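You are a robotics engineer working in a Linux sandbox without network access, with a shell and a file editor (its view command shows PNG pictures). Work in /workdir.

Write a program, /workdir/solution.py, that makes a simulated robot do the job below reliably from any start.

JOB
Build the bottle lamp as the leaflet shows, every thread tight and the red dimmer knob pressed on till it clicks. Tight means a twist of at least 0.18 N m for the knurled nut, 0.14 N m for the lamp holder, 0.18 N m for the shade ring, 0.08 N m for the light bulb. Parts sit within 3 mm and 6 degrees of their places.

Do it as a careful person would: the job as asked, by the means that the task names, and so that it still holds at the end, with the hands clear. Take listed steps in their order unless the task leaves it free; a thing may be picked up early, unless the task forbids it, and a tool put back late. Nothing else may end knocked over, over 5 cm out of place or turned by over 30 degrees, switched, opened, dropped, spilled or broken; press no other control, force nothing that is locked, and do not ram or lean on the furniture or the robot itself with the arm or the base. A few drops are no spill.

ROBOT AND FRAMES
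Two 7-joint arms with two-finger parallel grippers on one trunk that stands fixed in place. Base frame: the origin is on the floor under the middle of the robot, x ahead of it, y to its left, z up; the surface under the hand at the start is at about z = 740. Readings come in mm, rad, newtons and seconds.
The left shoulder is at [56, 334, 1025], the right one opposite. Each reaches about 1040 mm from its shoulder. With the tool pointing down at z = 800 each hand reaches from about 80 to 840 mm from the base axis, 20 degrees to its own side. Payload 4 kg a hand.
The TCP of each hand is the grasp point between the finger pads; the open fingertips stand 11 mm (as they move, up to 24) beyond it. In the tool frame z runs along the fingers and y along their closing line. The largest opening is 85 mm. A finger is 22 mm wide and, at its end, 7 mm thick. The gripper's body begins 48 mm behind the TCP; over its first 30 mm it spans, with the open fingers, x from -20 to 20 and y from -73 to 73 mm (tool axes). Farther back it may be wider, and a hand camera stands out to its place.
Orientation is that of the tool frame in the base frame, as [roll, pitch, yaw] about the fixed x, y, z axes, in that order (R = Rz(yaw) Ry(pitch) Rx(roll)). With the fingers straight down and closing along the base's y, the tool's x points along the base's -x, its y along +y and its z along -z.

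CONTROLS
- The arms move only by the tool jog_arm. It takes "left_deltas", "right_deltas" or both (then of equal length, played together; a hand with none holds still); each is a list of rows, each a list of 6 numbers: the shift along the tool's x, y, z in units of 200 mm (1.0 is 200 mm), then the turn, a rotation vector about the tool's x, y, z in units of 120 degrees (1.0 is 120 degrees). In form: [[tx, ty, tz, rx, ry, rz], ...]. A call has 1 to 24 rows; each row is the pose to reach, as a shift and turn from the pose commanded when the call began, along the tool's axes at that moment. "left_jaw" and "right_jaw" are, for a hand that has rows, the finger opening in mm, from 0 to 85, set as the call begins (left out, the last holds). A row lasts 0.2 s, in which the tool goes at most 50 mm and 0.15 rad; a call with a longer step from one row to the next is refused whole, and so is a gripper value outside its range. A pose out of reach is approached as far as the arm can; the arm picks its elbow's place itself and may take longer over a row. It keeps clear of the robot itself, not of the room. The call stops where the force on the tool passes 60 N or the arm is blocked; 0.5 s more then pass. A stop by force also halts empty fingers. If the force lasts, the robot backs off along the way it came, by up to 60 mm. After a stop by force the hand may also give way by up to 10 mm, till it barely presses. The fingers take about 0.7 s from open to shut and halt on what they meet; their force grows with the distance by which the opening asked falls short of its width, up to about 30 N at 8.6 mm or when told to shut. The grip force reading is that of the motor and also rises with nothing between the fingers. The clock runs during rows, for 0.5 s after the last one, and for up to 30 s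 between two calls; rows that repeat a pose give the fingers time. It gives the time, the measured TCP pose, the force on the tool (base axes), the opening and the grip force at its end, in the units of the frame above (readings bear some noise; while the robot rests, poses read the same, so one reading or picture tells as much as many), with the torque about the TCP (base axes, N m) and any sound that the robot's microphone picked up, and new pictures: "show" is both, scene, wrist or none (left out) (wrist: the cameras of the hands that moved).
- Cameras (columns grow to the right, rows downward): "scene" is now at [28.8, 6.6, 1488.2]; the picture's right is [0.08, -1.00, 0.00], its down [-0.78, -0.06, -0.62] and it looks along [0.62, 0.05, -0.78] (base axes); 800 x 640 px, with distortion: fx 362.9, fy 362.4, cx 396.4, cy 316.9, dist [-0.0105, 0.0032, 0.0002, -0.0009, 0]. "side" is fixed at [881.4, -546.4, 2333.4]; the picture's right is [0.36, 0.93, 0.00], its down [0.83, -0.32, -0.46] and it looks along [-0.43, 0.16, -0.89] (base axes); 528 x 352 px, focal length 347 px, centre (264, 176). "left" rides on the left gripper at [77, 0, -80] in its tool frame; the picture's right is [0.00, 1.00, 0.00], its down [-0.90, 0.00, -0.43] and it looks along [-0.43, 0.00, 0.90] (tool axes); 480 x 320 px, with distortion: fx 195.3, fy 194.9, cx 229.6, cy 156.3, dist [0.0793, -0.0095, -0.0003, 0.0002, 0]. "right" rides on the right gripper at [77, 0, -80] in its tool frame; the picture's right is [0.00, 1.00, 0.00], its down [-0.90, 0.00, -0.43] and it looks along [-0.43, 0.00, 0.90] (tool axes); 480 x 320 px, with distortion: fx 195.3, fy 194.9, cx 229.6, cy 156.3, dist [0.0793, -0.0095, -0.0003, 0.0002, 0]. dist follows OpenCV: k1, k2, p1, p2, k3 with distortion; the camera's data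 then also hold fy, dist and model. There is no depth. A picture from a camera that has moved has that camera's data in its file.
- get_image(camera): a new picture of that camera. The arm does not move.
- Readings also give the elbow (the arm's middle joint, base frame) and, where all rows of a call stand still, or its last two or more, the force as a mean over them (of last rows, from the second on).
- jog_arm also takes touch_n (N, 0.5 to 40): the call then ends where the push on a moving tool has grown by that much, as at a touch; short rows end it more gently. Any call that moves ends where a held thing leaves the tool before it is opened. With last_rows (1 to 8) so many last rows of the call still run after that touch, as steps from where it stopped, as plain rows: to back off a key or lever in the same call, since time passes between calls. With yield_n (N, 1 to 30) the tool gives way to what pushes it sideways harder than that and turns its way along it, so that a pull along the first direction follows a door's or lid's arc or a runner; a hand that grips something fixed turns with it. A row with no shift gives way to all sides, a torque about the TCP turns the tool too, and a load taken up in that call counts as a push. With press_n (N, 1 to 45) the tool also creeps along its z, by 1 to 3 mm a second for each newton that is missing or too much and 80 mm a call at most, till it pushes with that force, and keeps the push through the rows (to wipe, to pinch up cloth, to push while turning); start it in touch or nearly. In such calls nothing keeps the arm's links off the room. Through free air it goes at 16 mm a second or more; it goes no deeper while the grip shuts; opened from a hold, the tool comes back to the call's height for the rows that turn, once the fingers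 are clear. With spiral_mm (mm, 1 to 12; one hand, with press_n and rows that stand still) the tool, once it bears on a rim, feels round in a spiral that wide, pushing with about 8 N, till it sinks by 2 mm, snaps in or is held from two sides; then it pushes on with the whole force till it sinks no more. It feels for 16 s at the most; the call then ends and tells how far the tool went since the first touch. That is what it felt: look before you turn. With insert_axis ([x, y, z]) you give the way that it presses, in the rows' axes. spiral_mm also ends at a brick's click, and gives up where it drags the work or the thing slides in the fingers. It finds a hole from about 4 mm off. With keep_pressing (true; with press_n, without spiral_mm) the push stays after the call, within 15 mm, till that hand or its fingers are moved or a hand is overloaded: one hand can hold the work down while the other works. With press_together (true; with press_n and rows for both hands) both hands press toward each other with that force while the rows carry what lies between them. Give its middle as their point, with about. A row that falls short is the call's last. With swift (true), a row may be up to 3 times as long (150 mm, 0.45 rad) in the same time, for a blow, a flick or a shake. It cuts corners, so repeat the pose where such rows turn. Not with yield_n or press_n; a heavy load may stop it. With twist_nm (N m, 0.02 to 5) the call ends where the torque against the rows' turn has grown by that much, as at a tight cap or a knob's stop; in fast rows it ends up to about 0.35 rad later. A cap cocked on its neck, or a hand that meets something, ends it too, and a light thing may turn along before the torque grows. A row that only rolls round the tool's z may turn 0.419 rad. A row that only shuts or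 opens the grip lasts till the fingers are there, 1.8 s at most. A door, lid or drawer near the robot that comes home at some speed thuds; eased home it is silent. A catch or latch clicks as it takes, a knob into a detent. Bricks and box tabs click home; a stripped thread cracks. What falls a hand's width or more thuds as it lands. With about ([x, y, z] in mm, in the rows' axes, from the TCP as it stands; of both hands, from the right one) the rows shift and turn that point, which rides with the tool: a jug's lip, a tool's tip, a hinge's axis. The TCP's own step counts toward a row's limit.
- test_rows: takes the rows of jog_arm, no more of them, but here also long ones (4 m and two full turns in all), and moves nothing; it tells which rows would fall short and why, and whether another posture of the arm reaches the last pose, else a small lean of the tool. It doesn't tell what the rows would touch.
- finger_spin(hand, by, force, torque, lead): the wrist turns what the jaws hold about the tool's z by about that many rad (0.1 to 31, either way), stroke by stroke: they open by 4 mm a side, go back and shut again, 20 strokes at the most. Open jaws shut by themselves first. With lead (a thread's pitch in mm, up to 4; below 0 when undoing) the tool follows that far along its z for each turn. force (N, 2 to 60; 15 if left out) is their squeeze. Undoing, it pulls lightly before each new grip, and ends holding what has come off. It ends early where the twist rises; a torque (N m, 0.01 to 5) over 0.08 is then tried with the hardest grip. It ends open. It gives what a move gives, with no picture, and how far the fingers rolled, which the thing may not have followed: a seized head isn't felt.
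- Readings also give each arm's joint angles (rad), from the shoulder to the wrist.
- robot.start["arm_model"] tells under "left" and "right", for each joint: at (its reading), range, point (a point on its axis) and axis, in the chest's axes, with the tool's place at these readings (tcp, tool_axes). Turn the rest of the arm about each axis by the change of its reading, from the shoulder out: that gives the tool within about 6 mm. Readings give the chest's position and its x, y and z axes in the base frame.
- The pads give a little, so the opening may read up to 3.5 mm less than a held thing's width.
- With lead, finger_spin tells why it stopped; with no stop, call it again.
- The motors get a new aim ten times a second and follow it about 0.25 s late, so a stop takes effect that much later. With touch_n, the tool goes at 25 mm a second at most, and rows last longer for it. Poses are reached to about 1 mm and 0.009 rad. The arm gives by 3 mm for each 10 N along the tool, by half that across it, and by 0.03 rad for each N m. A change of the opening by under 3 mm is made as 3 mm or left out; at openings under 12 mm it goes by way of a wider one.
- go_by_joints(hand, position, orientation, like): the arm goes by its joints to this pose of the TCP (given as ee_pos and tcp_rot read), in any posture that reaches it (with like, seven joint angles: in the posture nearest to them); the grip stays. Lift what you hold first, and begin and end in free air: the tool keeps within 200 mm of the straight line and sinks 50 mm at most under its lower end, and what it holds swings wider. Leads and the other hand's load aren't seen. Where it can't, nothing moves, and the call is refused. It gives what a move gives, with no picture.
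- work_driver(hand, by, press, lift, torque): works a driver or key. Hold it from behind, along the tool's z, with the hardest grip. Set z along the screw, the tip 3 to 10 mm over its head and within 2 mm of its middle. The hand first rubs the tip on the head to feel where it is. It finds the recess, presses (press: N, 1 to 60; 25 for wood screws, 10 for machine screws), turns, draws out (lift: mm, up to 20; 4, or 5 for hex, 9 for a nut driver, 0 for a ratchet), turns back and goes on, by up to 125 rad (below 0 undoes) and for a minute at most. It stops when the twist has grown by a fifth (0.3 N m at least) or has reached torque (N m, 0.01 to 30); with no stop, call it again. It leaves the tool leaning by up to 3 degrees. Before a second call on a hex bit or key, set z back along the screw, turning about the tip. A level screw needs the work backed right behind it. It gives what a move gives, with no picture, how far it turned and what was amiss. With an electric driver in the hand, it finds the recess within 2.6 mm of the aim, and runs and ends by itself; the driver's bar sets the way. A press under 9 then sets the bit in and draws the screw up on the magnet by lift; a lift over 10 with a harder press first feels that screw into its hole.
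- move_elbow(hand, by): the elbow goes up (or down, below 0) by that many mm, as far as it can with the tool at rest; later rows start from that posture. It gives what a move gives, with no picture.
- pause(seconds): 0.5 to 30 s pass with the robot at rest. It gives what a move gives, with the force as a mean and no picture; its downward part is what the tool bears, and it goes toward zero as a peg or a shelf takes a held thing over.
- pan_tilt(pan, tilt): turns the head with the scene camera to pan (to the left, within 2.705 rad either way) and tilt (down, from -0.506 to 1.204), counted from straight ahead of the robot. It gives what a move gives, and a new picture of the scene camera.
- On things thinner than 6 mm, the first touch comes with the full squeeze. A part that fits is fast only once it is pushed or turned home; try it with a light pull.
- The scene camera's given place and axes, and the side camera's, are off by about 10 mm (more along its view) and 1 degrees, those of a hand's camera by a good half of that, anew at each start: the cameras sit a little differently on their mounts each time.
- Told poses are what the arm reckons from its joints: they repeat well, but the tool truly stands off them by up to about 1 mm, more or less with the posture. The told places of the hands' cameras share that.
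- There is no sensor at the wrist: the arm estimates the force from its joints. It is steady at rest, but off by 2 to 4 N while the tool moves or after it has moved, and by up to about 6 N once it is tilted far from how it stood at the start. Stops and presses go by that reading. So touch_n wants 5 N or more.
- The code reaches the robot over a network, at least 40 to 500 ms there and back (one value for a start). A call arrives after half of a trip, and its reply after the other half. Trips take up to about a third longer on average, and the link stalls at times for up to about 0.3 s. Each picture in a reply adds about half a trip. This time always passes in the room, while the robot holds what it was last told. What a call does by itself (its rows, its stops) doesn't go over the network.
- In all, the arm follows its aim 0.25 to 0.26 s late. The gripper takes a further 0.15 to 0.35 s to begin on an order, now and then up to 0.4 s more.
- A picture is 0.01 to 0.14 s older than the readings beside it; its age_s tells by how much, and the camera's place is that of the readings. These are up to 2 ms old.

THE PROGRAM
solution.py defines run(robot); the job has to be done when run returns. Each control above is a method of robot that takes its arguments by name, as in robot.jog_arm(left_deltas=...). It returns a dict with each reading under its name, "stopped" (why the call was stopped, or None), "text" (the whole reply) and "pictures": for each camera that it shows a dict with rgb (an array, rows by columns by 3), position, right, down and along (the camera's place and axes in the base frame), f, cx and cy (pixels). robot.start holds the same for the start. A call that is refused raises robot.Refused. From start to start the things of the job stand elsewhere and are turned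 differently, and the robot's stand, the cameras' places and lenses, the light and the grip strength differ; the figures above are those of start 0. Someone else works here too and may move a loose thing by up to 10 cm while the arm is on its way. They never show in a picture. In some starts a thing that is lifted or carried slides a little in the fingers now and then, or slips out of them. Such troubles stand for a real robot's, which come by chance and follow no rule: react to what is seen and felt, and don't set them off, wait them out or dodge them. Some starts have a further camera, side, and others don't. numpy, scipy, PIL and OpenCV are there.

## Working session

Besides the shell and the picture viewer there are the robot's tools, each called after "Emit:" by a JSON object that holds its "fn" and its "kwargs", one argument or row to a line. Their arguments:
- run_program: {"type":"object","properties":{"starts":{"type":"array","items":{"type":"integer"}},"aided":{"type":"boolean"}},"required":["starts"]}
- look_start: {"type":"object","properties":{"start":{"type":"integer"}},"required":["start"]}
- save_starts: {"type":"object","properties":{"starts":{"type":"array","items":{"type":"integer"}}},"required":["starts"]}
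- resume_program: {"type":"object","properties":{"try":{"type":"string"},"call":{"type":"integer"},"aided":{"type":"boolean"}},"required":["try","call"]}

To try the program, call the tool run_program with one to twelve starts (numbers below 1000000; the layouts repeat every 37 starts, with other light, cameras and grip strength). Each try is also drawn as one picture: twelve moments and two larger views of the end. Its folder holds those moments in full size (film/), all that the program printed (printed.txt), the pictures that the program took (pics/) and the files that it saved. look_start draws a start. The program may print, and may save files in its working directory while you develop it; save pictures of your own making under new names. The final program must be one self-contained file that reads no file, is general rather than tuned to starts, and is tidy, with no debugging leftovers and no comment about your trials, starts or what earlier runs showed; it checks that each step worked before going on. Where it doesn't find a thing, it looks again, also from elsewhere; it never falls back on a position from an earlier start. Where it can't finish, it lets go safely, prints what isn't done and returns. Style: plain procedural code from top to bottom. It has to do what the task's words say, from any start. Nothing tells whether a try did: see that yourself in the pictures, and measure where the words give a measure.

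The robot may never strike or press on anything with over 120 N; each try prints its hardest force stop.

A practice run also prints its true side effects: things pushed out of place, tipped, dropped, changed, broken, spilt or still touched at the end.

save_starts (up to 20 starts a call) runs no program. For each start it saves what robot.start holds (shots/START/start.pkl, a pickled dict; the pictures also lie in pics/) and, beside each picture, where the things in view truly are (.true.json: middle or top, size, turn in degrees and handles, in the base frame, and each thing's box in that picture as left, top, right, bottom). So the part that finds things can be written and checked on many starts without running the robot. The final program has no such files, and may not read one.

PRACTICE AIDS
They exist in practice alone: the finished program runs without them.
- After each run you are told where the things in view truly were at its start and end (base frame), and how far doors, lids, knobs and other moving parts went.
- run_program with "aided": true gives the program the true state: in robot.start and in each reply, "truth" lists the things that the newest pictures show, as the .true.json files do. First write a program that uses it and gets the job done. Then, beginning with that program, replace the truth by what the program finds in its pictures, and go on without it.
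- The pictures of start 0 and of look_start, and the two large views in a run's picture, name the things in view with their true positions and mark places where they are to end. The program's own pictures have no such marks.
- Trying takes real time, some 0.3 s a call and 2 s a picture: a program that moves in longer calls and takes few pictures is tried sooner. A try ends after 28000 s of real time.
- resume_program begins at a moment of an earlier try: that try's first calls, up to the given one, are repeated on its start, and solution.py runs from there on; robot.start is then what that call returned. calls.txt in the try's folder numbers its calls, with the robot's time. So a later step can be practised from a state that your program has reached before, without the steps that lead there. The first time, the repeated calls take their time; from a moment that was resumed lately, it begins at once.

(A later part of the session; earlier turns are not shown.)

```bash
cd /workdir && cat src/i_steps*
```

```text
# ---------------------------------------------------------------- handling

def settle(hand, position, rot):
    """Moves straight to a pose and takes out what is left of the error."""
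    move(hand, position, rot, step=25.0)
    STATE["aim"][hand] = None
    if not STATE["reply"]["stopped"] and np.linalg.norm(pose(hand)[0] - position) > 0.4:
        move(hand, position, rot)
    if np.linalg.norm(pose(hand)[0] - position) > 3:
        raise StepFailed("the %s hand does not get to its pose" % hand)


def reach_down(hand, position, rot):
    """Lowers the open fingers round a part, and goes back if they meet something."""
    above = aim(hand)
    for _ in range(2):
        move(hand, position, rot, step=8.0, touch_n=8.0)
        if np.linalg.norm(pose(hand)[0] - position) < 2.5:
            return
    move(hand, *above)
    raise StepFailed("the fingers met something on their way down")


def grip(hand, name, place):
    """Shuts the fingers on a part and checks by their opening that they hold it."""
    jaw = opening(hand)
    if abs(set_jaw(hand, 0) - grip_width(name)) > 2.6:
        set_jaw(hand, jaw)
        return False
    position, rot = pose(hand)
    side = rot[:, 1]
    square = frame_along(unit(place["axis"] - side * (side @ place["axis"])), place["axis"])
    centre = place["centre"] - side * (side @ (place["centre"] - position))
    note_hold(hand, name, dict(carried(place, square), centre=centre), abs(place["axis"][2]) > 0.9999)
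    STATE["parts"].pop(name, None)
    return True


def pick(name, views, onward, least=-120.0):
    """Picks a loose part up in a way that suits what is to follow; gives the hand, or None if there is no such way."""
    for _ in range(3):
        grasp = plan_grasp(name, onward)
        if grasp is None or grasp["merit"] < least:
            return None
        hand, before = grasp["hand"], STATE["parts"][name]
        travel(hand, grasp["position"] + grasp["lift"], grasp["rot"], grasp["jaw"])
        views = views[-2:] + [look(hand)]
        if not track(name, views):
            raise StepFailed("it is no longer where it was")
        after = STATE["parts"][name]
        axis = after["axis"] * np.sign(after["axis"] @ before["axis"])
        change = after["centre"] - before["centre"]
        if np.linalg.norm(change) < 4 and abs(change[2]) < 1.2 and angle_between(axis, before["axis"]) < 5:
            break
    rot = frame_along(axis, before["axis"]) @ grasp["rot"]
    position = after["centre"] - rot @ grasp["hold"]["centre"]
    settle(hand, position + grasp["lift"], rot)
    reach_down(hand, position, rot)
    lift = grasp["lift"]
    if not grip(hand, name, carried(grasp["hold"], rot, position)):
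        shift(hand, lift)
        raise StepFailed("the fingers did not shut on it")
    if name != "foot" and apart(after["centre"], STATE["parts"]["foot"]["centre"]) < 20:
        lift = UP * max(lift[2], STEPS[name][1] + HOVER - underside(hand))
    shift(hand, lift, step=20.0)
    return hand


def underside(hand):
    return held_place(hand)["centre"][2] - half_height(STATE["held"][hand]["name"])


def release(hand, back=45.0):
    """Opens the fingers a little and draws them back from the part."""
    place = held_place(hand)
    name = STATE["held"].pop(hand)["name"]
    STATE["parts"][name] = place
    set_jaw(hand, grip_width(name) + 10)
    shift(hand, -back * aim(hand)[1][:, 2], step=25.0)


def set_down(hand):
    """Puts the held part on a free spot of the board; if it cannot be set down square, it is let go touching the board."""
    hold = STATE["held"][hand]
    name = hold["name"]
    merit, position, rot = plan_setting(hand, name, hold)
    if not np.isfinite(merit) or STATE["setbacks"] > 6:
        rot, spots = tool_rot(0.0), free_spots(name)[0]
        position = spots[apart(spots, rest_pose(hand)[0]).argmin()] - rot @ hold["centre"] * [1, 1, 0]
        position[2] += max(fingertip(0), (hold["spheres"][:, 2] + hold["spheres"][:, 3]).max())
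    travel(hand, position + 30 * UP, rot)
    move(hand, position - 5 * UP, rot, step=4.0, touch_n=10.0 if name == "foot" else 6.0)
    release(hand)


def pass_over(giver):
    """Passes the held part to the other hand, which then has it by its other end; gives that hand."""
    taker, name = other_hand(giver), STATE["held"][giver]["name"]
    merit, giving, (position, rot) = plan_passing(giver, name, dict(STATE["held"][giver], axis=UP))
    if not np.isfinite(merit):
        raise StepFailed("the hands cannot meet")
    travel(giver, *giving)
    planned = giving[0] + giving[1] @ STATE["held"][giver]["centre"]
    position = position + see_hold(look(giver))["centre"] - planned
    STATE["parked"][giver] = True
    try:
        travel(taker, position - 110 * rot[:, 2], rot, grip_width(name) + 20)
        settle(taker, position - 35 * rot[:, 2], rot)
        reach_down(taker, position, rot)
        if not grip(taker, name, held_place(giver)):
            raise StepFailed("the other hand did not get hold of it")
        release(giver, 110.0)
        del STATE["parts"][name]
    finally:
        if giver in STATE["held"] and not STATE["parked"][taker]:
            move(taker, position - 110 * rot[:, 2], rot)
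        STATE["parked"][giver] = False
    return taker


def fetch(name):
    """Picks a part up so that it can go onto the lamp, turning it over or moving it to a free spot first if need be."""
    for _ in range(3):
        views = [locate(name)]
        if name in STATE["fallen"] and name not in SYMMETRIC and abs(STATE["parts"][name]["axis"][2]) > 0.9:
            views.append(see_which_way_up(name, views[0]))
        hand = pick(name, views, plan_placing, -60.0)
        if hand:
            return hand
        flipped = name not in SYMMETRIC and STATE["parts"][name]["axis"][2] < -0.8
        hand = pick(name, views, plan_passing) if flipped else None
        hand = pass_over(hand) if hand else pick(name, views, plan_setting)
        if not hand:
            break
        set_down(hand)
    raise StepFailed("there is no way to pick it up")


# ---------------------------------------------------------------- building

def press_down(hand, push, aside=0 * UP, **options):
    position, rot = aim(hand)
    jog(hand, [(position + aside, rot)] * 4, press_n=push, insert_axis=(rot.T @ -UP).tolist(), **options)


def lower_part(hand, name):
    """Slides the held part down to its seat or the start of its thread; tells whether it has come to rest there."""
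    goal, searches, start = STEPS[name][0] + run_of(name), 0, pose(hand)[0]
    for _ in range(14):
        before = underside(hand)
        shift(hand, (goal - 4 - before) * UP, step=5.0, touch_n=6.0)
        stuck, left = before - underside(hand) < 1.5, underside(hand) - goal
        if left < (min(0.65 * (STEPS[name][1] - goal), 6.5) if stuck else 1.3):
            return left > -2.8 or name != "bulb"
        if stuck and searches < 2:
            press_down(hand, 8.0, spiral_mm=4.0)
        searches += stuck
        if searches > 2 or apart(pose(hand)[0], start) > 7:
            break
    return False


def press_knob():
    """Presses on the knob with the shut fingers, harder each time and giving way sideways, until it clicks."""
    top = STATE["parts"]["knob"]["centre"] + half_height("knob") * UP
    merit, hand, position, rot = plan_push(top)
    if not np.isfinite(merit):
        raise StepFailed("no hand gets at it")
    travel(hand, position + 25 * UP, rot, 30)
    view = look(hand)
    see_lamp(view)
    centre = best_move([view], "knob", seat_of("knob")["centre"] + run_of("knob") * UP, UP, level_moves(7.0))[1]
    position[:2] += refine([view], SHAPES["knob"], centre, UP, (3, 3, 0))[0][:2] - top[:2]
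    set_jaw(hand, 0)
    settle(hand, position + 12 * UP, rot)
    for _ in range(3):
        if pose(hand)[0][2] > position[2] + 4:
            move(hand, position - 2 * UP, rot, step=3.0, touch_n=6.0)
    for push in (15.0, 24.0, 32.0, 39.0, 45.0, 45.0):
        if not STATE["clicked"]:
            press_down(hand, push, GIVE * np.array(STATE["reply"][hand + "_contact_force"]) * [1, 1, 0])
    if not STATE["clicked"]:
        shift(hand, -2.0 * UP, step=1.0)
    move(hand, position + 25 * UP, rot, step=15.0)
    set_jaw(hand, 30)


def line_up(hand):
    """Brings the held part upright just above its place on the lamp, going by a picture of both."""
    name = STATE["held"][hand]["name"]
    for _ in range(4):
        merit, position, rot = plan_placing(hand, name, STATE["held"][hand])
        if not np.isfinite(merit):
            break
        travel(hand, position + plan_peek(hand, position, rot), rot)
        view = look(hand)
        place, before = see_hold(view), STATE["parts"]["foot"]["centre"]
        try:
            see_lamp(view, posts_of(name, place))
        except LampMoved:
            continue
        if name == "shade" and apart(before, STATE["parts"]["foot"]["centre"]) < 3.5:
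            note_place("foot", upright((before + STATE["parts"]["foot"]["centre"]) / 2))
        if name == "knob" and not find_shaft([view], posts_of(name, place)):
            raise StepFailed("its shaft is not to be seen")
        if angle_between(place["axis"], UP) < 8:
            rot = frame_along(UP, place["axis"]) @ pose(hand)[1]
            centre = np.r_[seat_of(name)["centre"][:2], STEPS[name][1] + HOVER + half_height(name)]
            settle(hand, centre - rot @ STATE["held"][hand]["centre"], rot)
            return
    raise StepFailed("it cannot go onto the lamp as it is held")


def put_on(name):
    """Takes a part from the table to its seat on the lamp."""
    hand = fetch(name)
    for _ in range(3):
        line_up(hand)
        above = aim(hand)
        if lower_part(hand, name):
            STATE["last put on"] = name
            release(hand)
            return
        move(hand, *above, step=15.0)
    raise StepFailed("it does not go down to its seat")


def screw_down(name):
    """Grips a threaded part from above, turns it until the twist tells that it is tight, and rolls the wrist back."""
    run, pitch, twist, tips = THREADS[name]
    rise = STATE["parts"][name]["centre"][2] - seat_of(name)["centre"][2]
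    position = np.r_[seat_of(name)["centre"][:2], STEPS[name][0] + rise + tips + fingertip(grip_width(name))]
    merit, hand, rot = plan_spin(position)
    if not np.isfinite(merit):
        raise StepFailed("no hand gets above it")
    travel(hand, position + 30 * UP, rot, grip_width(name) + 16)
    see_lamp(look(hand))
    position[:2] = seat_of(name)["centre"][:2]
    settle(hand, position + 30 * UP, rot)
    reach_down(hand, position, rot)
    for turns in range(1, 4 + int(run / pitch)):
        stopped = call("finger_spin", hand=hand, by=6.25, lead=pitch, torque=twist)["stopped"]
        STATE["aim"][hand] = None
        if stopped:
            break
        creep = pose(hand)[0][2] - (position[2] - min(turns * pitch, rise))
        if abs(creep) > 1.0:
            shift(hand, -creep * UP)
    shift(hand, (position[2] + 30 - pose(hand)[0][2]) * UP, jaw=grip_width(name) + 16, step=20.0)
    play(hand, thin_out(aim(hand), joint_line(hand, aim(hand), (position + 30 * UP, rot))))
    return "twist" in (stopped or "")


def may_be_on_lamp(name):
    """Whether an earlier go at this step may have left the part on the lamp."""
    seat = seat_of(name)["centre"]
    if name in STATE["parts"]:
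        return apart(STATE["parts"][name]["centre"], seat) < 20
    return name == STATE["last put on"] or apart(STATE["lost at"].get(name, 0 * UP), seat) < 60


def fit_part(name):
    """One step of the leaflet: puts a part on, checks that it sits, and presses it home or tightens it if need be."""
    if STATE["lamp unsure"] or ease_at(STATE["parts"]["foot"]["centre"]) < -1:
        ready_foot("foot")
    if not may_be_on_lamp(name) or see_on_lamp(name) is None:
        put_on(name)
        if see_on_lamp(name) is None and see_on_lamp(name) is None:
            raise StepFailed("it does not sit right on the lamp")
    if name == "knob" and not STATE["clicked"]:
        press_knob()
        if see_on_lamp(name) is None or not STATE["clicked"]:
            raise StepFailed("it has not clicked home")
    if name in THREADS:
        tight, rise = screw_down(name), see_on_lamp(name)
        if rise is None or rise > 2.5 or not tight:
            raise StepFailed("it is not screwed home yet")


def slide_lamp():
    """Takes the lamp by its bottle, or else its rod, and slides it along the board to where the hands get above it."""
    width = 2 * radius_of("bottle") if "bottle" in STATE["built"] else grip_width("foot")
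    way, before = way_to_slide(), STATE["parts"]["foot"]["centre"]
    merit, hand, position, rot = plan_sliding(way, width + 26)
    if not np.isfinite(merit):
        raise StepFailed("no hand gets hold of the lamp")
    travel(hand, position - 60 * rot[:, 2], rot, width + 26)
    see_lamp(look(hand))
    position += STATE["parts"]["foot"]["centre"] - before
    reach_down(hand, position, rot)
    if abs(set_jaw(hand, 0) - width) < 4:
        shift(hand, way, step=6.0)
    set_jaw(hand, width + 26)
    note_place("foot", upright(STATE["parts"]["foot"]["centre"] + (pose(hand)[0] - position) * [1, 1, 0]))
    shift(hand, -60 * rot[:, 2], step=20.0)


def ready_foot(name):
    """The leaflet's first step: sees that the foot stands within reach, and finds which way it is turned."""
    view = locate(name)
    if ease_at(STATE["parts"][name]["centre"]) < 2:
        if STATE["built"]:
            slide_lamp()
        elif pick(name, [view], plan_setting):
            free_hands()
        view = locate(name)
    top = np.r_[STATE["parts"][name]["centre"][:2], FOOT_TOP]
    if ease_at(top) < 0:
        raise StepFailed("the foot stands out of reach")
    views = [view, look_at(top, SHAFT_RADIUS, (280, 340, 420), 30 if STATE["built"] else 15)]
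    if not find_shaft(views, part_posts([name, "knob"])):
        raise StepFailed("the dimmer is not to be seen")
    if "carrier" in STATE["built"]:
        STATE["parts"]["carrier"]["spoke"] = find_spoke(views, "carrier", STATE["parts"]["carrier"])
    STATE["lamp unsure"] = False


# ---------------------------------------------------------------- the job

def free_hands():
    """Sets down what the hands hold, and opens fingers that have shut on nothing or on the rod."""
    for hand in HANDS:
        if hand not in STATE["held"] and opening(hand) < 14:
            set_jaw(hand, 30)
    for hand in list(STATE["held"]):
        set_down(hand)


def persist(step, name):
    """Tries a step until it has worked; tells whether it has."""
    STATE["looks"] = []
    for setbacks in range(8):
        STATE["setbacks"] = setbacks
        try:
            free_hands()
            step(name)
            return True
        except (StepFailed, STATE["robot"].Refused, ValueError, LookupError) as trouble:
            print("%s: %s" % (name, trouble))
    return False


def about_to_roll_off(name):
    place = STATE["parts"][name]
    return seen_from("board", place["centre"])[0] < -BOARD_HALF[0] and abs(place["axis"][2]) < 0.7


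def check_table(_):
    """Takes a closer look at parts that the survey left in doubt, and moves those that might roll off the table onto the board."""
    for name in STEPS if STATE["setbacks"] < 3 else ():
        if name not in STATE["parts"] or not convincing(name, STATE["parts"][name], 0.75) or about_to_roll_off(name):
            view = locate(name)
            if about_to_roll_off(name) and pick(name, [view], plan_setting):
                free_hands()


def leave_start(_):
    """Lifts both hands and takes them out to their sides, elbows up."""
    for hand in HANDS:
        move(hand, np.maximum(pose(hand)[0], [0, -2000, 1085]))
        unwind(hand)


def withdraw(_):
    for hand in HANDS:
        if not STATE["parked"][hand]:
            park(hand)


def run(robot):
    STATE.clear()
    STATE.update({"robot": robot, "reply": robot.start, "arms": {hand: arm_model(robot.start, hand) for hand in HANDS},
                  "aim": {}, "parked": dict.fromkeys(HANDS, False), "held": {}, "clicked": False,
                  "mounts": {}, "wood": {}, "pictures": {}, "parts": {}, "built": [], "fallen": set(), "lost at": {},
                  "surveyed": False, "lamp unsure": False, "last put on": None, "setbacks": 0,
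                  "random": np.random.default_rng(1)})
    set_frame("board", 600.0, 0.0, 0.0)
    set_frame("leaflet", 2000.0, 0.0, 0.0)
    steps = [(leave_start, "start"), (survey, "survey"), (check_table, "table"), (ready_foot, "foot")]
    steps += [(fit_part, name) for name in STEPS]
    while steps and persist(*steps[0]):
        steps.pop(0)
    persist(withdraw, "hands")
    print("Not done: " + ", ".join(name for _, name in steps) if steps else "The lamp is built.")
```

```bash
cd /workdir && cat src/g_world.py
```

```text
# ---------------------------------------------------------------- what lies where

def part_posts(skip=()):
    return [post for name, place in STATE["parts"].items() if name not in skip for post in posts_of(name, place)]


def fixtures():
    """Posts for the bulb's stand and the pegs of the board."""
    stand = [(*on_board(-30 + x, -150 + y)[:2], 11.0, TABLE_Z, 765.0) for x in (-11, 11) for y in (-11, 11)]
    return stand + [(*on_board(-90, y)[:2], 4.5, TABLE_Z, 760.0) for y in (160, 230, 300)]


def obstacles(skip=()):
    """Posts for all that stands on the table; until it has been surveyed, one big post."""
    return part_posts(skip) + fixtures() if STATE["surveyed"] else [(600.0, 0.0, 600.0, TABLE_Z, 990.0)]


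def lamp_parts():
    return ["foot"] + STATE["built"]


def loose_kin(name):
    """The parts, not yet on the lamp, that have the same colour as this one."""
    return [other for other in LOOKS if LOOKS[other][0] == LOOKS[name][0] and other not in STATE["built"]]


def overlap(fits):
    return any(apart(a["centre"], b["centre"]) < 0.8 * (radius_of(m) + radius_of(n))
               for (m, a), (n, b) in itertools.combinations(fits.items(), 2))


def note_place(name, place):
    """Notes where a part is; what is built on the foot goes along with it."""
    STATE["parts"][name] = place
    for built in STATE["built"] if name == "foot" else []:
        before = STATE["parts"][built]
        STATE["parts"][built] = dict(before, centre=np.r_[seat_of(built)["centre"][:2], before["centre"][2]])


def seat_of(name):
    """The place of a part on the finished lamp, its spokes turned as the leaflet shows them from above."""
    centre = np.r_[STATE["parts"]["foot"]["centre"][:2], STEPS[name][0] + half_height(name)]
    guide = STATE["parts"]["carrier"]["spoke"] if name == "shade" else STATE["shaft"]
    return upright(centre + STATE["shaft"] * (name == "knob"), heading(guide) + 45)


def run_of(name):
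    """How far above its seat a part rests before it is screwed or pressed home."""
    return THREADS[name][0] if name in THREADS else 2.0 * (name == "knob")


# ---------------------------------------------------------------- looking

def look(hand):
    STATE["pictures"][hand] = call("get_image", camera=hand)["pictures"][hand]
    STATE["aim"][hand] = None
    return make_view(STATE["pictures"][hand], hand, pose(hand), opening(hand))


def look_at(target, radius, distances, slant, skip=()):
    """Takes a picture of the surroundings of a point, about slant off the vertical.

    It is taken from where little hides the point, the table is behind it, and it has not just been seen from.
    """
    azimuths, tilts, distances = combinations(np.arange(-180, 180, 20), (-10, 10, 30, 45, 60, 80), distances)
    rots = tool_rot(azimuths, tilts)
    rays = rots @ CAMERA_AXES[:, 2]
    eyes, bearings = target - distances[:, None] * rays, unit(rays[:, :2])
    positions, posts = eyes - rots @ CAMERA_PLACE, obstacles()
    seen = 1 - hidden(eyes[:, None], target + circle(radius, 8), part_posts(skip)).mean(1)
    backed = on_table(target + rays * (TABLE_Z - target[2]) / rays[:, 2:]) | (slant > 45)
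    stale = sum(np.maximum(bearings @ bearing, 0) for point, bearing in STATE["looks"] if np.linalg.norm(point - target) < 30)
    merits = 50 * seen + 10 * backed - 15 * stale - 0.4 * np.abs(np.abs(tilts - 25.5) - slant) - 0.06 * distances + jitter(len(rots))
    choices = []
    for hand in HANDS:
        gaps = clearance(hand, positions, rots, 85, posts)
        turns = np.abs(elbow_up(hand, positions, rots)[2] - usual_joints(hand, pose(hand))).max(1)
        way = np.linalg.norm(positions - pose(hand)[0], axis=1) + 100 * turns + 300 * STATE["parked"][hand]
        total = merits + np.where(gaps > 10, np.minimum(gaps, 28), -np.inf) + reach_merit(hand, [positions], rots) - 0.012 * way
        choices.append((total.max(), hand, total.argmax()))
    merit, hand, best = max(choices)
    if not np.isfinite(merit):
        raise StepFailed("no hand gets a look at it")
    STATE["looks"].append((target, bearings[best]))
    travel(hand, positions[best], rots[best], 85)
    return look(hand)


def look_closely(name, spot, slant, skip):
    """Takes a picture of a spot from a distance that suits the part's size."""
    return look_at(spot, radius_of(name), 1.5 * size_of(name) + np.array([160, 220, 300]), slant, skip)


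def survey(_):
    """Looks over the table with both hands, calibrates their cameras and notes where the parts lie."""
    views = []
    for hand, side in zip(HANDS, (1, -1)):
        for eye, azimuth, tilt, jaw in (((520, 290, 1165), 0, 25, 85), ((440, 150, 1130), -60, 8, 40),
                                        ((560, 260, 1150), -75, 50, 85), ((450, 240, 1150), 40, 25, 55)):
            rot = tool_rot(side * azimuth, tilt)
            travel(hand, np.array(eye) * [1, side, 1] - rot @ CAMERA_PLACE, rot, jaw)
            views.append(look(hand))
    calibrate(views)
    find_leaflet(views)
    find_parts(views)
    if "foot" not in STATE["parts"]:
        hunt("foot")
    STATE["surveyed"] = True


def find_parts(views):
    """Notes the places of all parts, sharing out the spots among those of one colour."""
    for kin in dict.fromkeys(tuple(loose_kin(name)) for name in LOOKS):
        blockers = part_posts()
        fits = [search(views, name, on_board(50, 0), (270, 600), blockers, 2 + len(kin)) + [None] for name in kin]
        shares = [{name: fit for name, fit in zip(kin, share) if fit} for share in itertools.product(*fits)]
        STATE["parts"].update(max((share for share in shares if not overlap(share)),
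                                  key=lambda share: sum(fit["merit"] for fit in share.values())))


def review(view, near, skip):
    """Notes which loose parts round a point have been moved."""
    for name, place in list(STATE["parts"].items()):
        if name not in lamp_parts() + skip and apart(place["centre"], near) < 220:
            blockers = part_posts([name])
            weight, colour, _ = evidence(view, name, place["centre"], place["axis"], level_moves(4.0), blockers)
            if weight > 0.3 and colour.max() < 0.2:
                for fit in search([view], name, place["centre"], (120, 120), blockers, 2)[:1]:
                    if convincing(name, fit):
                        STATE["parts"][name] = fit


def inspect(name):
    """Looks closely at where a part is thought to be and notes which one lies there and how.

    Gives the view if it is this part.
    """
    place, kin = STATE["parts"][name], loose_kin(name)
    skip = lamp_parts() if name == "foot" else [other for other in kin if other in STATE["parts"]
                                                and apart(STATE["parts"][other]["centre"], place["centre"]) < 15]
    spot = place["centre"] - UP * (90 if name == "foot" else 0)
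    view = look_closely(name, spot, 35, skip)
    review(view, spot, skip)
    blockers = part_posts(skip)
    fits = [(other, fit) for other in kin for tilt in LOOKS[other][1] for fit in fit_at([view], other, spot, tilt, blockers)]
    fits.append((name, polish([view], name, place["centre"], place["axis"], blockers)))
    found, fit = max(fits, key=lambda entry: entry[1]["merit"] * (1.08 if entry[0] == name else 1.0))
    if found == name and convincing(name, fit):
        note_place(name, fit)
        return view
    STATE["lost at"][name] = spot
    if name != "foot":
        del STATE["parts"][name]
    if convincing(found, fit):
        STATE["lost at"][name] = STATE["parts"].get(found, place)["centre"]
        STATE["parts"][found] = fit
    return None


def hunt(name):
    """Looks over the table, from where a part was last seen outward, and gives a close view of it."""
    last, refuted = np.r_[STATE["lost at"].get(name, on_board(0, 0))[:2], BOARD_Z], []
    spots = sorted((on_board(x, y) for x in (-110, 130) for y in (-450, -270, -90, 90, 270, 450)), key=lambda spot: apart(spot, last))
    for spot in [last, last] + spots:
        try:
            view = look_at(spot, 70.0, (300, 370, 450), 15)
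        except StepFailed:
            continue
        blockers = part_posts(lamp_parts() if name == "foot" else [name])
        for fit in search([view], name, spot, (190, 190), blockers, 6)[:2]:
            if convincing(name, fit, 0.7) and all(apart(fit["centre"], other) > 15 for other in refuted):
                note_place(name, fit)
                close = inspect(name)
                if close:
                    return close
                refuted.append(fit["centre"])
    raise StepFailed("it is nowhere to be seen")


def locate(name):
    """Makes sure where a loose part lies and gives a close view of it."""
    return (inspect(name) if name in STATE["parts"] else None) or hunt(name)


def see_which_way_up(name, view):
    """Takes a second look at a part that has fallen on one of its ends, and goes by both; gives the new view."""
    place, blockers = STATE["parts"][name], part_posts([name])
    views = [view, look_closely(name, place["centre"], 35, [name])]
    fit = max((polish(views, name, place["centre"], sign * place["axis"], blockers) for sign in (1, -1)), key=lambda fit: fit["score"])
    if convincing(name, fit):
        note_place(name, fit)
    return views[1]


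def track(name, views):
    """Fits a loose part anew with the last of these views added; tells whether it is still there."""
    place = STATE["parts"][name]
    blockers = blocking(views, place["centre"], 2 * size_of(name), part_posts([name]))
    centre = best_move(views[-1:], name, place["centre"], place["axis"], level_moves(7.0), blockers)[1]
    fits = [polish(views, name, start, place["axis"], blockers) for start in (place["centre"], centre)]
    fit = max(fits, key=lambda fit: fit["score"])
    last = rated(views[-1:], name, fit["centre"], fit["axis"], blockers)
    there = last["score"] > 0.2 or last["edges"] > 0.55
    if there:
        note_place(name, fit)
    return there


def see_lamp(view, blockers=(), skip=()):
    """Fits the foot with all that is built on it to a view and notes where it stands."""
    foot = STATE["parts"]["foot"]
    expected = np.r_[foot["centre"][:2], eye_of(view)[0][2] - 170]
    section = np.vstack([raised(SHAPES[name], STATE["parts"][name]["centre"][2] - expected[2])
                         for name in lamp_parts() if name != "knob" and name not in skip])
    for reach in (0, 120):
        tries = [slide(view, section, expected + [x, y, 0], UP, 12.0, blockers) for x, y in disc(reach, 17.0)]
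        starts = [expected] + [start for _, start in sorted(tries, key=lambda entry: -entry[0])[:4]]
        centre, _, support = max((refine([view], section, start, UP, (3, 3, 0), blockers=blockers) for start in starts),
                                 key=lambda fit: fit[2])
        if support > 0.52 and apart(centre, expected) < 5:
            break
    moved = apart(centre, expected) > 10
    if support < (0.5 if moved else 0.35):
        STATE["lamp unsure"] = True
        raise StepFailed("the lamp is not where it was")
    note_place("foot", dict(foot, centre=np.r_[centre[:2], foot["centre"][2]]))
    if moved:
        raise LampMoved("the lamp has been moved")


def see_hold(view):
    """Fits the held part to a view, in case it has slid or swung in the fingers since it was picked up.

    The round bulb may also have rolled sideways, which shows unless its globe hides its thread.
    """
    hand, (position, rot) = view["hand"], view["tool"]
    hold = STATE["held"][hand]
    name, side = hold["name"], rot[:, 1]
    guess, height = carried(hold, rot, position), np.mean(GRIPS[name][:2]) - half_height(name)
    pivot = guess["centre"] + height * guess["axis"]
    across = unit(np.cross(pivot - eye_of(view)[0], side))
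    frame = np.array([side, across, np.cross(side, across)]).T
    rolls = name == "bulb" and angle_between(eye_of(view)[0] - pivot, guess["axis"]) > 45

    def swung(axis, about, angles):
        return Rotation.from_rotvec(np.radians(angles)[:, None] * unit(about)).apply(axis)

    def fit_from(centre, axis, depth, lean):
        centre, axis, support = refine([view], raised(SHAPES[name], -height), centre + height * axis, axis,
                                       (0.2, 2.0, depth), (lean, 2.0 * rolls), (2.0, 1.25, 1.25), frame=frame)
        return support - 0.004 * angle_between(axis, guess["axis"]), centre - height * axis, axis

    axes = swung(guess["axis"], np.cross(side, guess["axis"]), np.arange(-15, 16, 3) if rolls else [0])
    firm = max((fit_from(pivot - height * axis, axis, 0, 0 if hold["stood"] else 1.0) for axis in axes), key=lambda fit: fit[0])
    moves = np.arange(-10, 10.1, 0.5)[:, None] * across
    axes = swung(firm[2] if rolls else guess["axis"], side, [0, -3, 3, -7, 7, -15, 15, -25, 25])
    tries = [(*best_move([view], name, pivot - height * axis, axis, moves), axis) for axis in axes]
    starts = [(pivot - height * axis, axis) for axis in axes[:3]] + [entry[1:] for entry in sorted(tries, key=lambda entry: -entry[0])[:3]]
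    free = max((fit_from(centre, axis, 0.8, 4.0) for centre, axis in starts), key=lambda fit: fit[0])
    support, centre, axis = free if free[0] > firm[0] + (0.09 if name == "shade" else 0.12) else firm
    if support < 0.22:
        raise StepFailed("it cannot be made out in the fingers")
    place = {"centre": centre, "axis": axis, "spoke": frame_along(axis, guess["axis"]) @ guess["spoke"]}
    note_hold(hand, name, place, hold["stood"])
    return place


def note_hold(hand, name, place, stood):
    """Notes a part in the tool frame, and whether it stood upright when it was gripped, which makes its tilt sure."""
    position, rot = pose(hand)
    hold = carried(place, rot.T, -rot.T @ position)
    STATE["held"][hand] = dict(hold, name=name, stood=stood, spheres=spheres_of(name, hold))


def held_place(hand):
    position, rot = pose(hand)
    return carried(STATE["held"][hand], rot, position)


def see_on_lamp(name):
    """Looks for a part on the lamp and notes it there; gives how far it is above its seat, or None if it is not seated."""
    seat, others = seat_of(name), [other for other in lamp_parts() if other != name]
    loose, play = name in ("knob", "shade"), 1.8 * (name == "collar")
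    view = look_closely(name, seat["centre"], 0 if name == "shade" else 60, [name] if name == "knob" else others + [name])
    hiding = posts_of(name, seat)
    see_lamp(view, hiding[-1:] if name == "shade" else hiding, [name])
    if name == "shade":
        bulb = refine([view], SHAPES["bulb"], STATE["parts"]["bulb"]["centre"], UP, (3, 3, 0), blockers=hiding[-1:])[0]
        note_place("foot", upright(np.r_[bulb[:2], STATE["parts"]["foot"]["centre"][2]]))
    seat = seat_of(name)
    blockers = [post for other in others for post in posts_of(other, STATE["parts"][other], 0.5)]
    blockers = [] if name == "shade" else blocking([view], seat["centre"], 3 * size_of(name), blockers + part_posts(others + [name]))
    rises = np.arange(-2.0, STEPS[name][1] - STEPS[name][0] + 6, 0.5)[:, None]
    moves, fits = np.vstack([rises * UP + aside for aside in (0 * UP, *circle(play, 6))]), []
    for moves, price in ((moves[moves[:, 2] < run_of(name) + 3], 1.0), (moves, 0.7)):
        centre = best_move([view], name, seat["centre"], UP, level_moves(9.0) if loose else moves, blockers)[1]
        centre = refine([view], SHAPES[name], centre, UP, (3, 3, 0) if loose else (play / 2, play / 2, 2), blockers=blockers)[0]
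        fits.append((price, rated([view], name, centre, UP, blockers)))
    fit = max(fits, key=lambda entry: entry[0] * entry[1]["score"])[1]
    if name in STATE["built"]:
        STATE["built"].remove(name)
    if fit["score"] < (0.09 if fit["edges"] > 0.42 or name in ("collar", "shade") else 0.27):
        STATE["parts"].pop(name, None)
        STATE["lost at"][name] = seat["centre"]
        return None
    spoke = find_spoke([view], name, fit, blockers) if name in SPOKED else fit["spoke"]
    STATE["parts"][name] = dict(fit, spoke=spoke)
    rise = fit["centre"][2] - seat["centre"][2]
    if apart(fit["centre"], seat["centre"]) > (2.0 if name == "shade" else 4.5) or rise > run_of(name) + 3.5:
        return None
    STATE["built"].append(name)
    STATE["parts"][name] = upright(seat["centre"] + np.clip(rise, 0, run_of(name)) * UP, heading(spoke))
    return rise
```

```bash
cd /workdir && cat src/f_find.py; cat tmp/bulbtilt.py
```

```text
# ---------------------------------------------------------------- finding things in pictures

def top_view(views, material, middle, half, height):
    """A grid on the table and how much of a material the views show at that height above it."""
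    ticks = [np.arange(-span, span + 1, 3.0) for span in half]
    flat = middle[:2] + np.stack(np.meshgrid(*ticks, indexing="ij"), -1)
    grid = np.concatenate([flat, rest_height(flat)[..., None] + height], -1)
    total, weight = 0.0, 0.02
    for view in views:
        share = in_sight(view, grid) * np.minimum(1, 350 / np.linalg.norm(grid - eye_of(view)[0], axis=-1)) ** 3
        total, weight = total + share * sample(material_map(view, material), project(view, grid)), weight + share
    return grid, (total / weight).astype(np.float32)


def find_leaflet(views):
    """Finds the line on which the leaflet stands."""
    grid, paper = top_view(views, "white", on_board(270, 150), (210, 480), 3.0)
    local = grid[:61, :161, :2] - grid[30, 80, :2]
    best = (-np.inf,)
    for yaw in np.arange(-24.0, 24.1, 1.5):
        behind, along = local @ level(yaw)[:2], local @ level(yaw + 90)[:2]
        kernel = (np.abs(behind) < 18) * (np.abs(along) < 205) * np.sign(behind)
        votes = cv2.filter2D(paper, -1, kernel.astype(np.float32), borderType=cv2.BORDER_CONSTANT)
        best = max(best, (votes.max(), yaw, votes.argmax()))
    set_frame("leaflet", *grid.reshape(-1, 3)[best[2], :2], best[1])


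def on_table(points):
    """Which points lie on the open part of the table."""
    x, y = seen_from("board", points)
    behind, along = seen_from("leaflet", points)
    return (x > -208) & (x < 330) & (np.abs(y) < np.where(x > 70, 495, 630)) & ((behind < -8) | (np.abs(along) > 300))


def rest_height(points):
    """Height of whatever a small thing would lie on at these points."""
    heights = floor_height(points)
    if "foot" in STATE["parts"]:
        heights = np.where(apart(points, STATE["parts"]["foot"]["centre"]) < 70, FOOT_TOP, heights)
    return heights


def candidates(views, name, tilt, middle, half, count):
    """The places where the views best show a patch of this part's colour and size."""
    standing = tilt in (0, 180)
    height = 28.0 if name == "foot" else min(reach_along(name, leaning(0, tilt), -UP) * (1.6 if standing else 1.0), 65.0)
    size = radius_of(name) if standing else np.sqrt(radius_of(name) * half_height(name))
    grid, shown = top_view(views, LOOKS[name][0], middle, half, height)
    ticks = np.arange(-int(size / 3 + 5), int(size / 3 + 5) + 1) * 3.0
    radii = np.hypot(ticks, ticks[:, None])
    hole = SHAPES[name][:, 0].min() if standing and name != "shade" else 0.0
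    inside, around = (radii < size) & (radii > hole - 1), (radii > size + 3) & (radii < size + 13)
    votes = cv2.filter2D(shown, -1, (inside / inside.sum() - 0.7 * around / around.sum()).astype(np.float32)) * on_table(grid)
    found = []
    while len(found) < count and votes.max() > 0.12:
        peak = grid.reshape(-1, 3)[votes.argmax()]
        found.append((float(votes.max()), peak))
        votes[apart(grid, peak) < 1.3 * size + 6] = 0
    return found


def evidence(view, name, centre, axis, moves, blockers=()):
    """How much of a part the view shows, and for each move of the part how well its colour and its edges fit."""
    inner, areas = surface(view, SHAPES[name], centre, axis, blockers)
    points, outward, behind = outline(view, SHAPES[name], centre, axis, blockers, 3.0)
    if areas.sum() < 0.15 or len(points) < 5:
        return 0.0, np.zeros(len(moves)), np.zeros(len(moves))
    middle = areas @ inner / areas.sum()
    shifts = project(view, middle + moves) - project(view, middle)
    shown = material_map(view, LOOKS[name][0])
    colour = sample(shown, project(view, inner) + shifts[:, None]) @ areas / areas.sum()
    pixels, normals = in_picture(view, points, outward)
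    normals *= np.sign(((project(view, points + outward) - pixels) * normals).sum(1))[:, None]
    if behind.any():
        colour *= 1 - 0.7 * sample(shown, (pixels + 3.0 * normals)[behind] + shifts[:, None]).mean(1)
    weight = areas.sum() * min(1.0, 250 / np.linalg.norm(eye_of(view)[0] - centre)) ** 2
    return weight, colour, edge_votes(view, pixels + shifts[:, None], normals)


def best_move(views, name, centre, axis, moves, blockers=()):
    """Tries these moves of a part; gives how well the best one fits the views, and where it leads."""
    total, weights = 0.0, 0.03
    for view in views:
        weight, colour, edges = evidence(view, name, centre, axis, moves, blockers)
        total, weights = total + weight * colour * (0.3 + edges), weights + weight
    return float(total.max() / weights), centre + moves[total.argmax()]


def level_moves(radius):
    return np.pad(disc(radius, radius / 7), ((0, 0), (0, 1)))


def rated(views, name, centre, axis, blockers=()):
    """A place with how well it suits the views (0 to 1): its edges, its score, and its merit, which also counts its size."""
    total, edges, length, weights = 0.0, 0.0, 0.0, 0.0
    for view in views:
        weight, colour, _ = evidence(view, name, centre, axis, np.zeros((1, 3)), blockers)
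        if weight:
            points, outward, _ = outline(view, SHAPES[name], centre, axis, blockers)
            found = trace(view, points, outward, 1.5)
            sharp = np.mean(found[2] * (np.abs(misfit(view, points, found)) < 0.9 * found[2]))
            total, edges, weights = total + weight * colour[0] * (0.15 + 0.85 * sharp), edges + weight * sharp, weights + weight
            length += weight * len(points) * np.linalg.norm(eye_of(view)[0] - centre) / view["focal"][0]
    score = total / (weights + 0.03) * (1.0 if on_table(centre) else 0.3)
    flipped = axis[2] < -0.7 and name not in SYMMETRIC and name not in STATE["fallen"]
    merit = score * (length / (weights + 1e-9) / 100) ** 0.25 * (0.75 if flipped else 1.0)
    return dict(lying(centre, axis), edges=edges / (weights + 0.03), score=score, merit=merit)


def convincing(name, fit, share=1.0):
    """Whether a fit is good enough to act on; the bar sinks a little with each setback."""
    faint = name in ("ring", "shade") or name == "foot" and "bottle" in STATE["built"]
    return fit.get("score", 1.0) > share * (0.27 if faint else 0.4) * (1 - 0.06 * STATE["setbacks"])


def best_views(views, name, centre, blockers, count=4):
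    """The views that show most of a part."""
    probes = centre + 0.6 * radius_of(name) * np.vstack([UP, circle(1.0, 6) + 0.3 * UP])
    merits = [in_sight(view, probes, blockers).mean() ** 2 / np.linalg.norm(eye_of(view)[0] - centre) for view in views]
    return [views[k] for k in np.argsort(merits)[::-1][:count] if merits[k] > 0]


def settled(name, centre, axis):
    """Middle and axis of a part that rests on level ground at this spot, about as it is turned."""
    axis = -axis if name in SYMMETRIC and axis[2] < 0 else axis
    tilt = min(LOOKS[name][1], key=lambda tilt: abs(tilt - angle_between(axis, UP)))
    axis = leaning(heading(axis), tilt)
    ground = (floor_height if name == "foot" else rest_height)(centre)
    tips = 4.2 if name == "carrier" and tilt else 0.0
    return np.r_[centre[:2], ground + tips + reach_along(name, axis, -UP)], axis


def ways_to_lean(name, centre, axis):
    """Axes for a part that may lean here: over the board's edge, or on something next to it."""
    extent = max(radius_of(name), half_height(name) * np.hypot(*axis[:2]))
    around = circle(extent, 16)
    heights = floor_height(centre + around)
    if np.ptp(heights) > 0:
        downhill = unit((heights.mean() - heights) @ around)
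        return [axis, Rotation.from_rotvec(np.cross(UP, downhill) * np.ptp(heights) / extent).apply(axis)]
    kin = [other for other, place in STATE["parts"].items() if other == name or apart(place["centre"], centre) < 15]
    gap = thing_gaps(centre[None], np.array([extent]), part_posts(kin) + fixtures())[0]
    return [axis] if gap < 2 else []


def grounded(name, centre, axis):
    """The middle of a part that is let down or raised until it just touches the board or the table."""
    corners = (SHAPES[name][:, None, :1] * circle(1.0, 24) + SHAPES[name][:, None, 1:2] * UP) @ frame_along(axis).T
    centre = centre + 12 * UP
    for _ in range(6):
        centre = centre - floor_gaps(centre + corners, 0.0).min() * UP
    return centre


def fit_leaning(views, name, centre, axis, blockers):
    """Fits a part that may have any tilt but touches the ground."""
    for _ in range(3):
        centre, axis, _ = refine(views, SHAPES[name], grounded(name, centre, axis), axis, (3, 3, 1), (8, 8), (1.75,), blockers)
    centre = refine(views, SHAPES[name], grounded(name, centre, axis), axis, (2, 2, 0), reaches=(1.25,), blockers=blockers)[0]
    return rated(views, name, centre, axis, blockers)


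def swing_bulb(views, centre, axis, blockers):
    """Swings a lying bulb about its globe to where the views show most of its neck and cap; gives its middle and axis."""
    out = np.mean(GRIPS["bulb"][:2]) - half_height("bulb")
    globe, axes = centre + out * axis, [leaning(*angles) for angles in zip(*combinations(range(0, 360, 10), range(59, 108, 12)))]
    votes = np.zeros(len(axes))
    for view, (k, axis) in itertools.product(views, enumerate(axes)):
        points, outward, _ = outline(view, SHAPES["bulb"], globe - out * axis, axis, blockers)
        neck = np.linalg.norm(points - globe, axis=1) > radius_of("bulb") + 2
        votes[k] += (trace(view, points[neck], outward[neck], 1.5)[2] - 0.4).sum()
    return globe - out * axes[votes.argmax()], axes[votes.argmax()]


def on_lamp(name, centre):
    """Whether a part with this middle is up on the lamp rather than on the table or the foot."""
    foot = STATE["parts"].get("foot")
    return bool(name != "foot" and foot and apart(centre, foot["centre"]) < 20 and centre[2] > FOOT_TOP + size_of(name) + 3)


def polish(views, name, centre, axis, blockers):
    """Fits a resting part to the edges; it may lean where something can tilt it and the views call for it."""
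    if on_lamp(name, centre):
        best = rated(views, name, *refine(views, SHAPES[name], centre, axis, (2, 2, 0.3), (0.5, 0.5), blockers=blockers)[:2], blockers)
    else:
        rest, rest_axis = settled(name, centre, axis)
        fit = refine(views, SHAPES[name], rest, rest_axis, (3, 3, 0), (0, 8 * (abs(rest_axis[2]) < 0.99)), blockers=blockers)
        best = rated(views, name, *fit[:2], blockers)
        for start in ways_to_lean(name, centre, axis) if name != "foot" else []:
            spot = best_move(views[-2:], name, grounded(name, centre, start), start, level_moves(7.0), blockers)[1]
            fit = fit_leaning(views, name, spot, start, blockers)
            if 0.93 * fit["merit"] > best["merit"]:
                best = dict(fit, merit=0.93 * fit["merit"])
    return dict(best, spoke=find_spoke(views, name, best, blockers)) if name in SPOKED else best


def fit_at(views, name, spot, tilt, blockers):
    """The fits of a part that rests with this tilt near a spot."""
    views = best_views(views, name, spot, blockers)
    if not views:
        return []
    blockers = blocking(views, spot, 2 * size_of(name), blockers)
    turns = [0] if tilt in (0, 180) else range(0, 180 if name in SYMMETRIC else 360, 20)
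    radius = 5 + 0.3 * max(radius_of(name), half_height(name) * (name != "foot"))
    rests = [settled(name, spot, leaning(turn, tilt)) for turn in turns]
    tries = [(*best_move(views[:3], name, centre, axis, level_moves(radius), blockers), axis) for centre, axis in rests]
    tries = sorted(tries, key=lambda entry: -entry[0])[:2]
    fits = [polish(views, name, best_move(views, name, centre, axis, level_moves(radius / 3), blockers)[1], axis, blockers)
            for score, centre, axis in tries if score > max(0.08, 0.8 * tries[0][0])]
    if name == "bulb" and tilt and fits and fits[0]["score"] > 0.3:
        fits.append(polish(views, name, *swing_bulb(views[:2], fits[0]["centre"], fits[0]["axis"], blockers), blockers))
    return fits


def search(views, name, middle, half, blockers, count=4):
    """The fair fits of a part within a region, one for each spot, the best one first."""
    found = []
    for tilt in LOOKS[name][1]:
        for vote, spot in candidates(views, name, tilt, middle, half, count):
            if vote > 0.6 * max([fit["score"] for fit in found], default=0):
                found += fit_at(views, name, spot, tilt, blockers)
    found = sorted((fit for fit in found if fit["score"] > 0.15), key=lambda fit: -fit["merit"])
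    return [fit for k, fit in enumerate(found) if all(apart(fit["centre"], better["centre"]) > 15 for better in found[:k])]


def find_spoke(views, name, place, blockers=()):
    """The direction of one of the four spokes of the carrier or the shade."""
    frame, turns = frame_along(place["axis"]), np.arange(0.0, 90.0, 1.5)
    radii = np.arange(26, 72, 4) if name == "carrier" else np.arange(14, 40, 3)
    points = np.array([spoke_points(name, dict(place, spoke=frame @ level(turn)), radii) for turn in turns])
    votes = sum((sample(material_map(view, "brass"), project(view, points)) * in_sight(view, points, blockers)).sum(1) for view in views)
    votes = np.maximum(votes - 0.5 * (votes.max() + np.median(votes)), 0)
    return frame @ level(np.degrees(np.angle(votes @ np.exp(4j * np.radians(turns)))) / 4)


def find_shaft(views, blockers=()):
    """Looks for the dimmer's shaft, a light dot on the dark foot, or the knob on it, and notes it; tells whether it stood out."""
    capped = "knob" in STATE["built"]
    section = SHAPES["knob"] if capped else turned(tube(0, 3, 9))
    half = section[:, 1].max()
    middle = np.r_[STATE["parts"]["foot"]["centre"][:2], FOOT_TOP + 2 * half]
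    tops = middle + np.vstack([circle(SHAFT_RADIUS + off, 400) for off in (-1, 0, 1)])
    blockers = [*blockers, (*middle[:2], 8.0, FOOT_TOP, STEPS["cup"][1])]
    total, count = 0.0, 0.2
    for view in views:
        if capped:
            stands_out = sample(material_map(view, "red"), project(view, tops[:, None] + circle(7.0, 8))).mean(1) - 0.4
        else:
            light = np.log(cv2.GaussianBlur(view["rgb"][..., 2], (0, 0), 0.7) + 12)
            stands_out = sample(light, project(view, tops)) - sample(light, project(view, tops[:, None] + circle(7.0, 8))).max(1)
        seen = in_sight(view, tops, blockers)
        total, count = total + seen * stands_out, count + seen
    votes = total / count
    if votes.max() < 0.12:
        return False
    top = tops[votes > votes.max() - 0.02].mean(0) if capped else tops[votes.argmax()]
    top = refine(views, section, top - half * UP, UP, (1.5, 1.5, 0), reaches=(2.0 if capped else 1.25, 1.0), blockers=blockers)[0]
    STATE["shaft"] = (top - middle) * [1, 1, 0]
    if capped:
        STATE["parts"]["knob"] = upright(top)
    return True
exec(open('/workdir/dev/vis.py').read())
cases,_=pickle.load(open('/workdir/tmp/bulbcases.pkl','rb'))
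out=np.mean(GRIPS['bulb'][:2])-half_height('bulb');rows=[]
for tag,e in cases:
    v=adopt(e);pose=lambda h:v['tool'];h=STATE['held'][v['hand']]
    phi=np.degrees(np.arctan2(h['axis'][0],-h['axis'][2]))
    if not -75<phi<-15:continue
    res=[]
    for off in (0,-11,11,-22,22):
        v=adopt(e);h=STATE['held'][v['hand']];h.setdefault('stood',False)
        ax=Rotation.from_rotvec([0,np.radians(off),0]).apply(h['axis']);h['centre']=h['centre']+out*(h['axis']-ax);h['axis']=ax
        try:res.append('%3.0f'%angle_between(see_hold(v)['axis'],UP))
        except StepFailed:res.append('  X')
    rows.append((round(phi),tag,e['all']['light bulb']['tilt'],' '.join(res)))
for r in sorted(rows):print('%4d %-11s true %2d | %s'%r)
```

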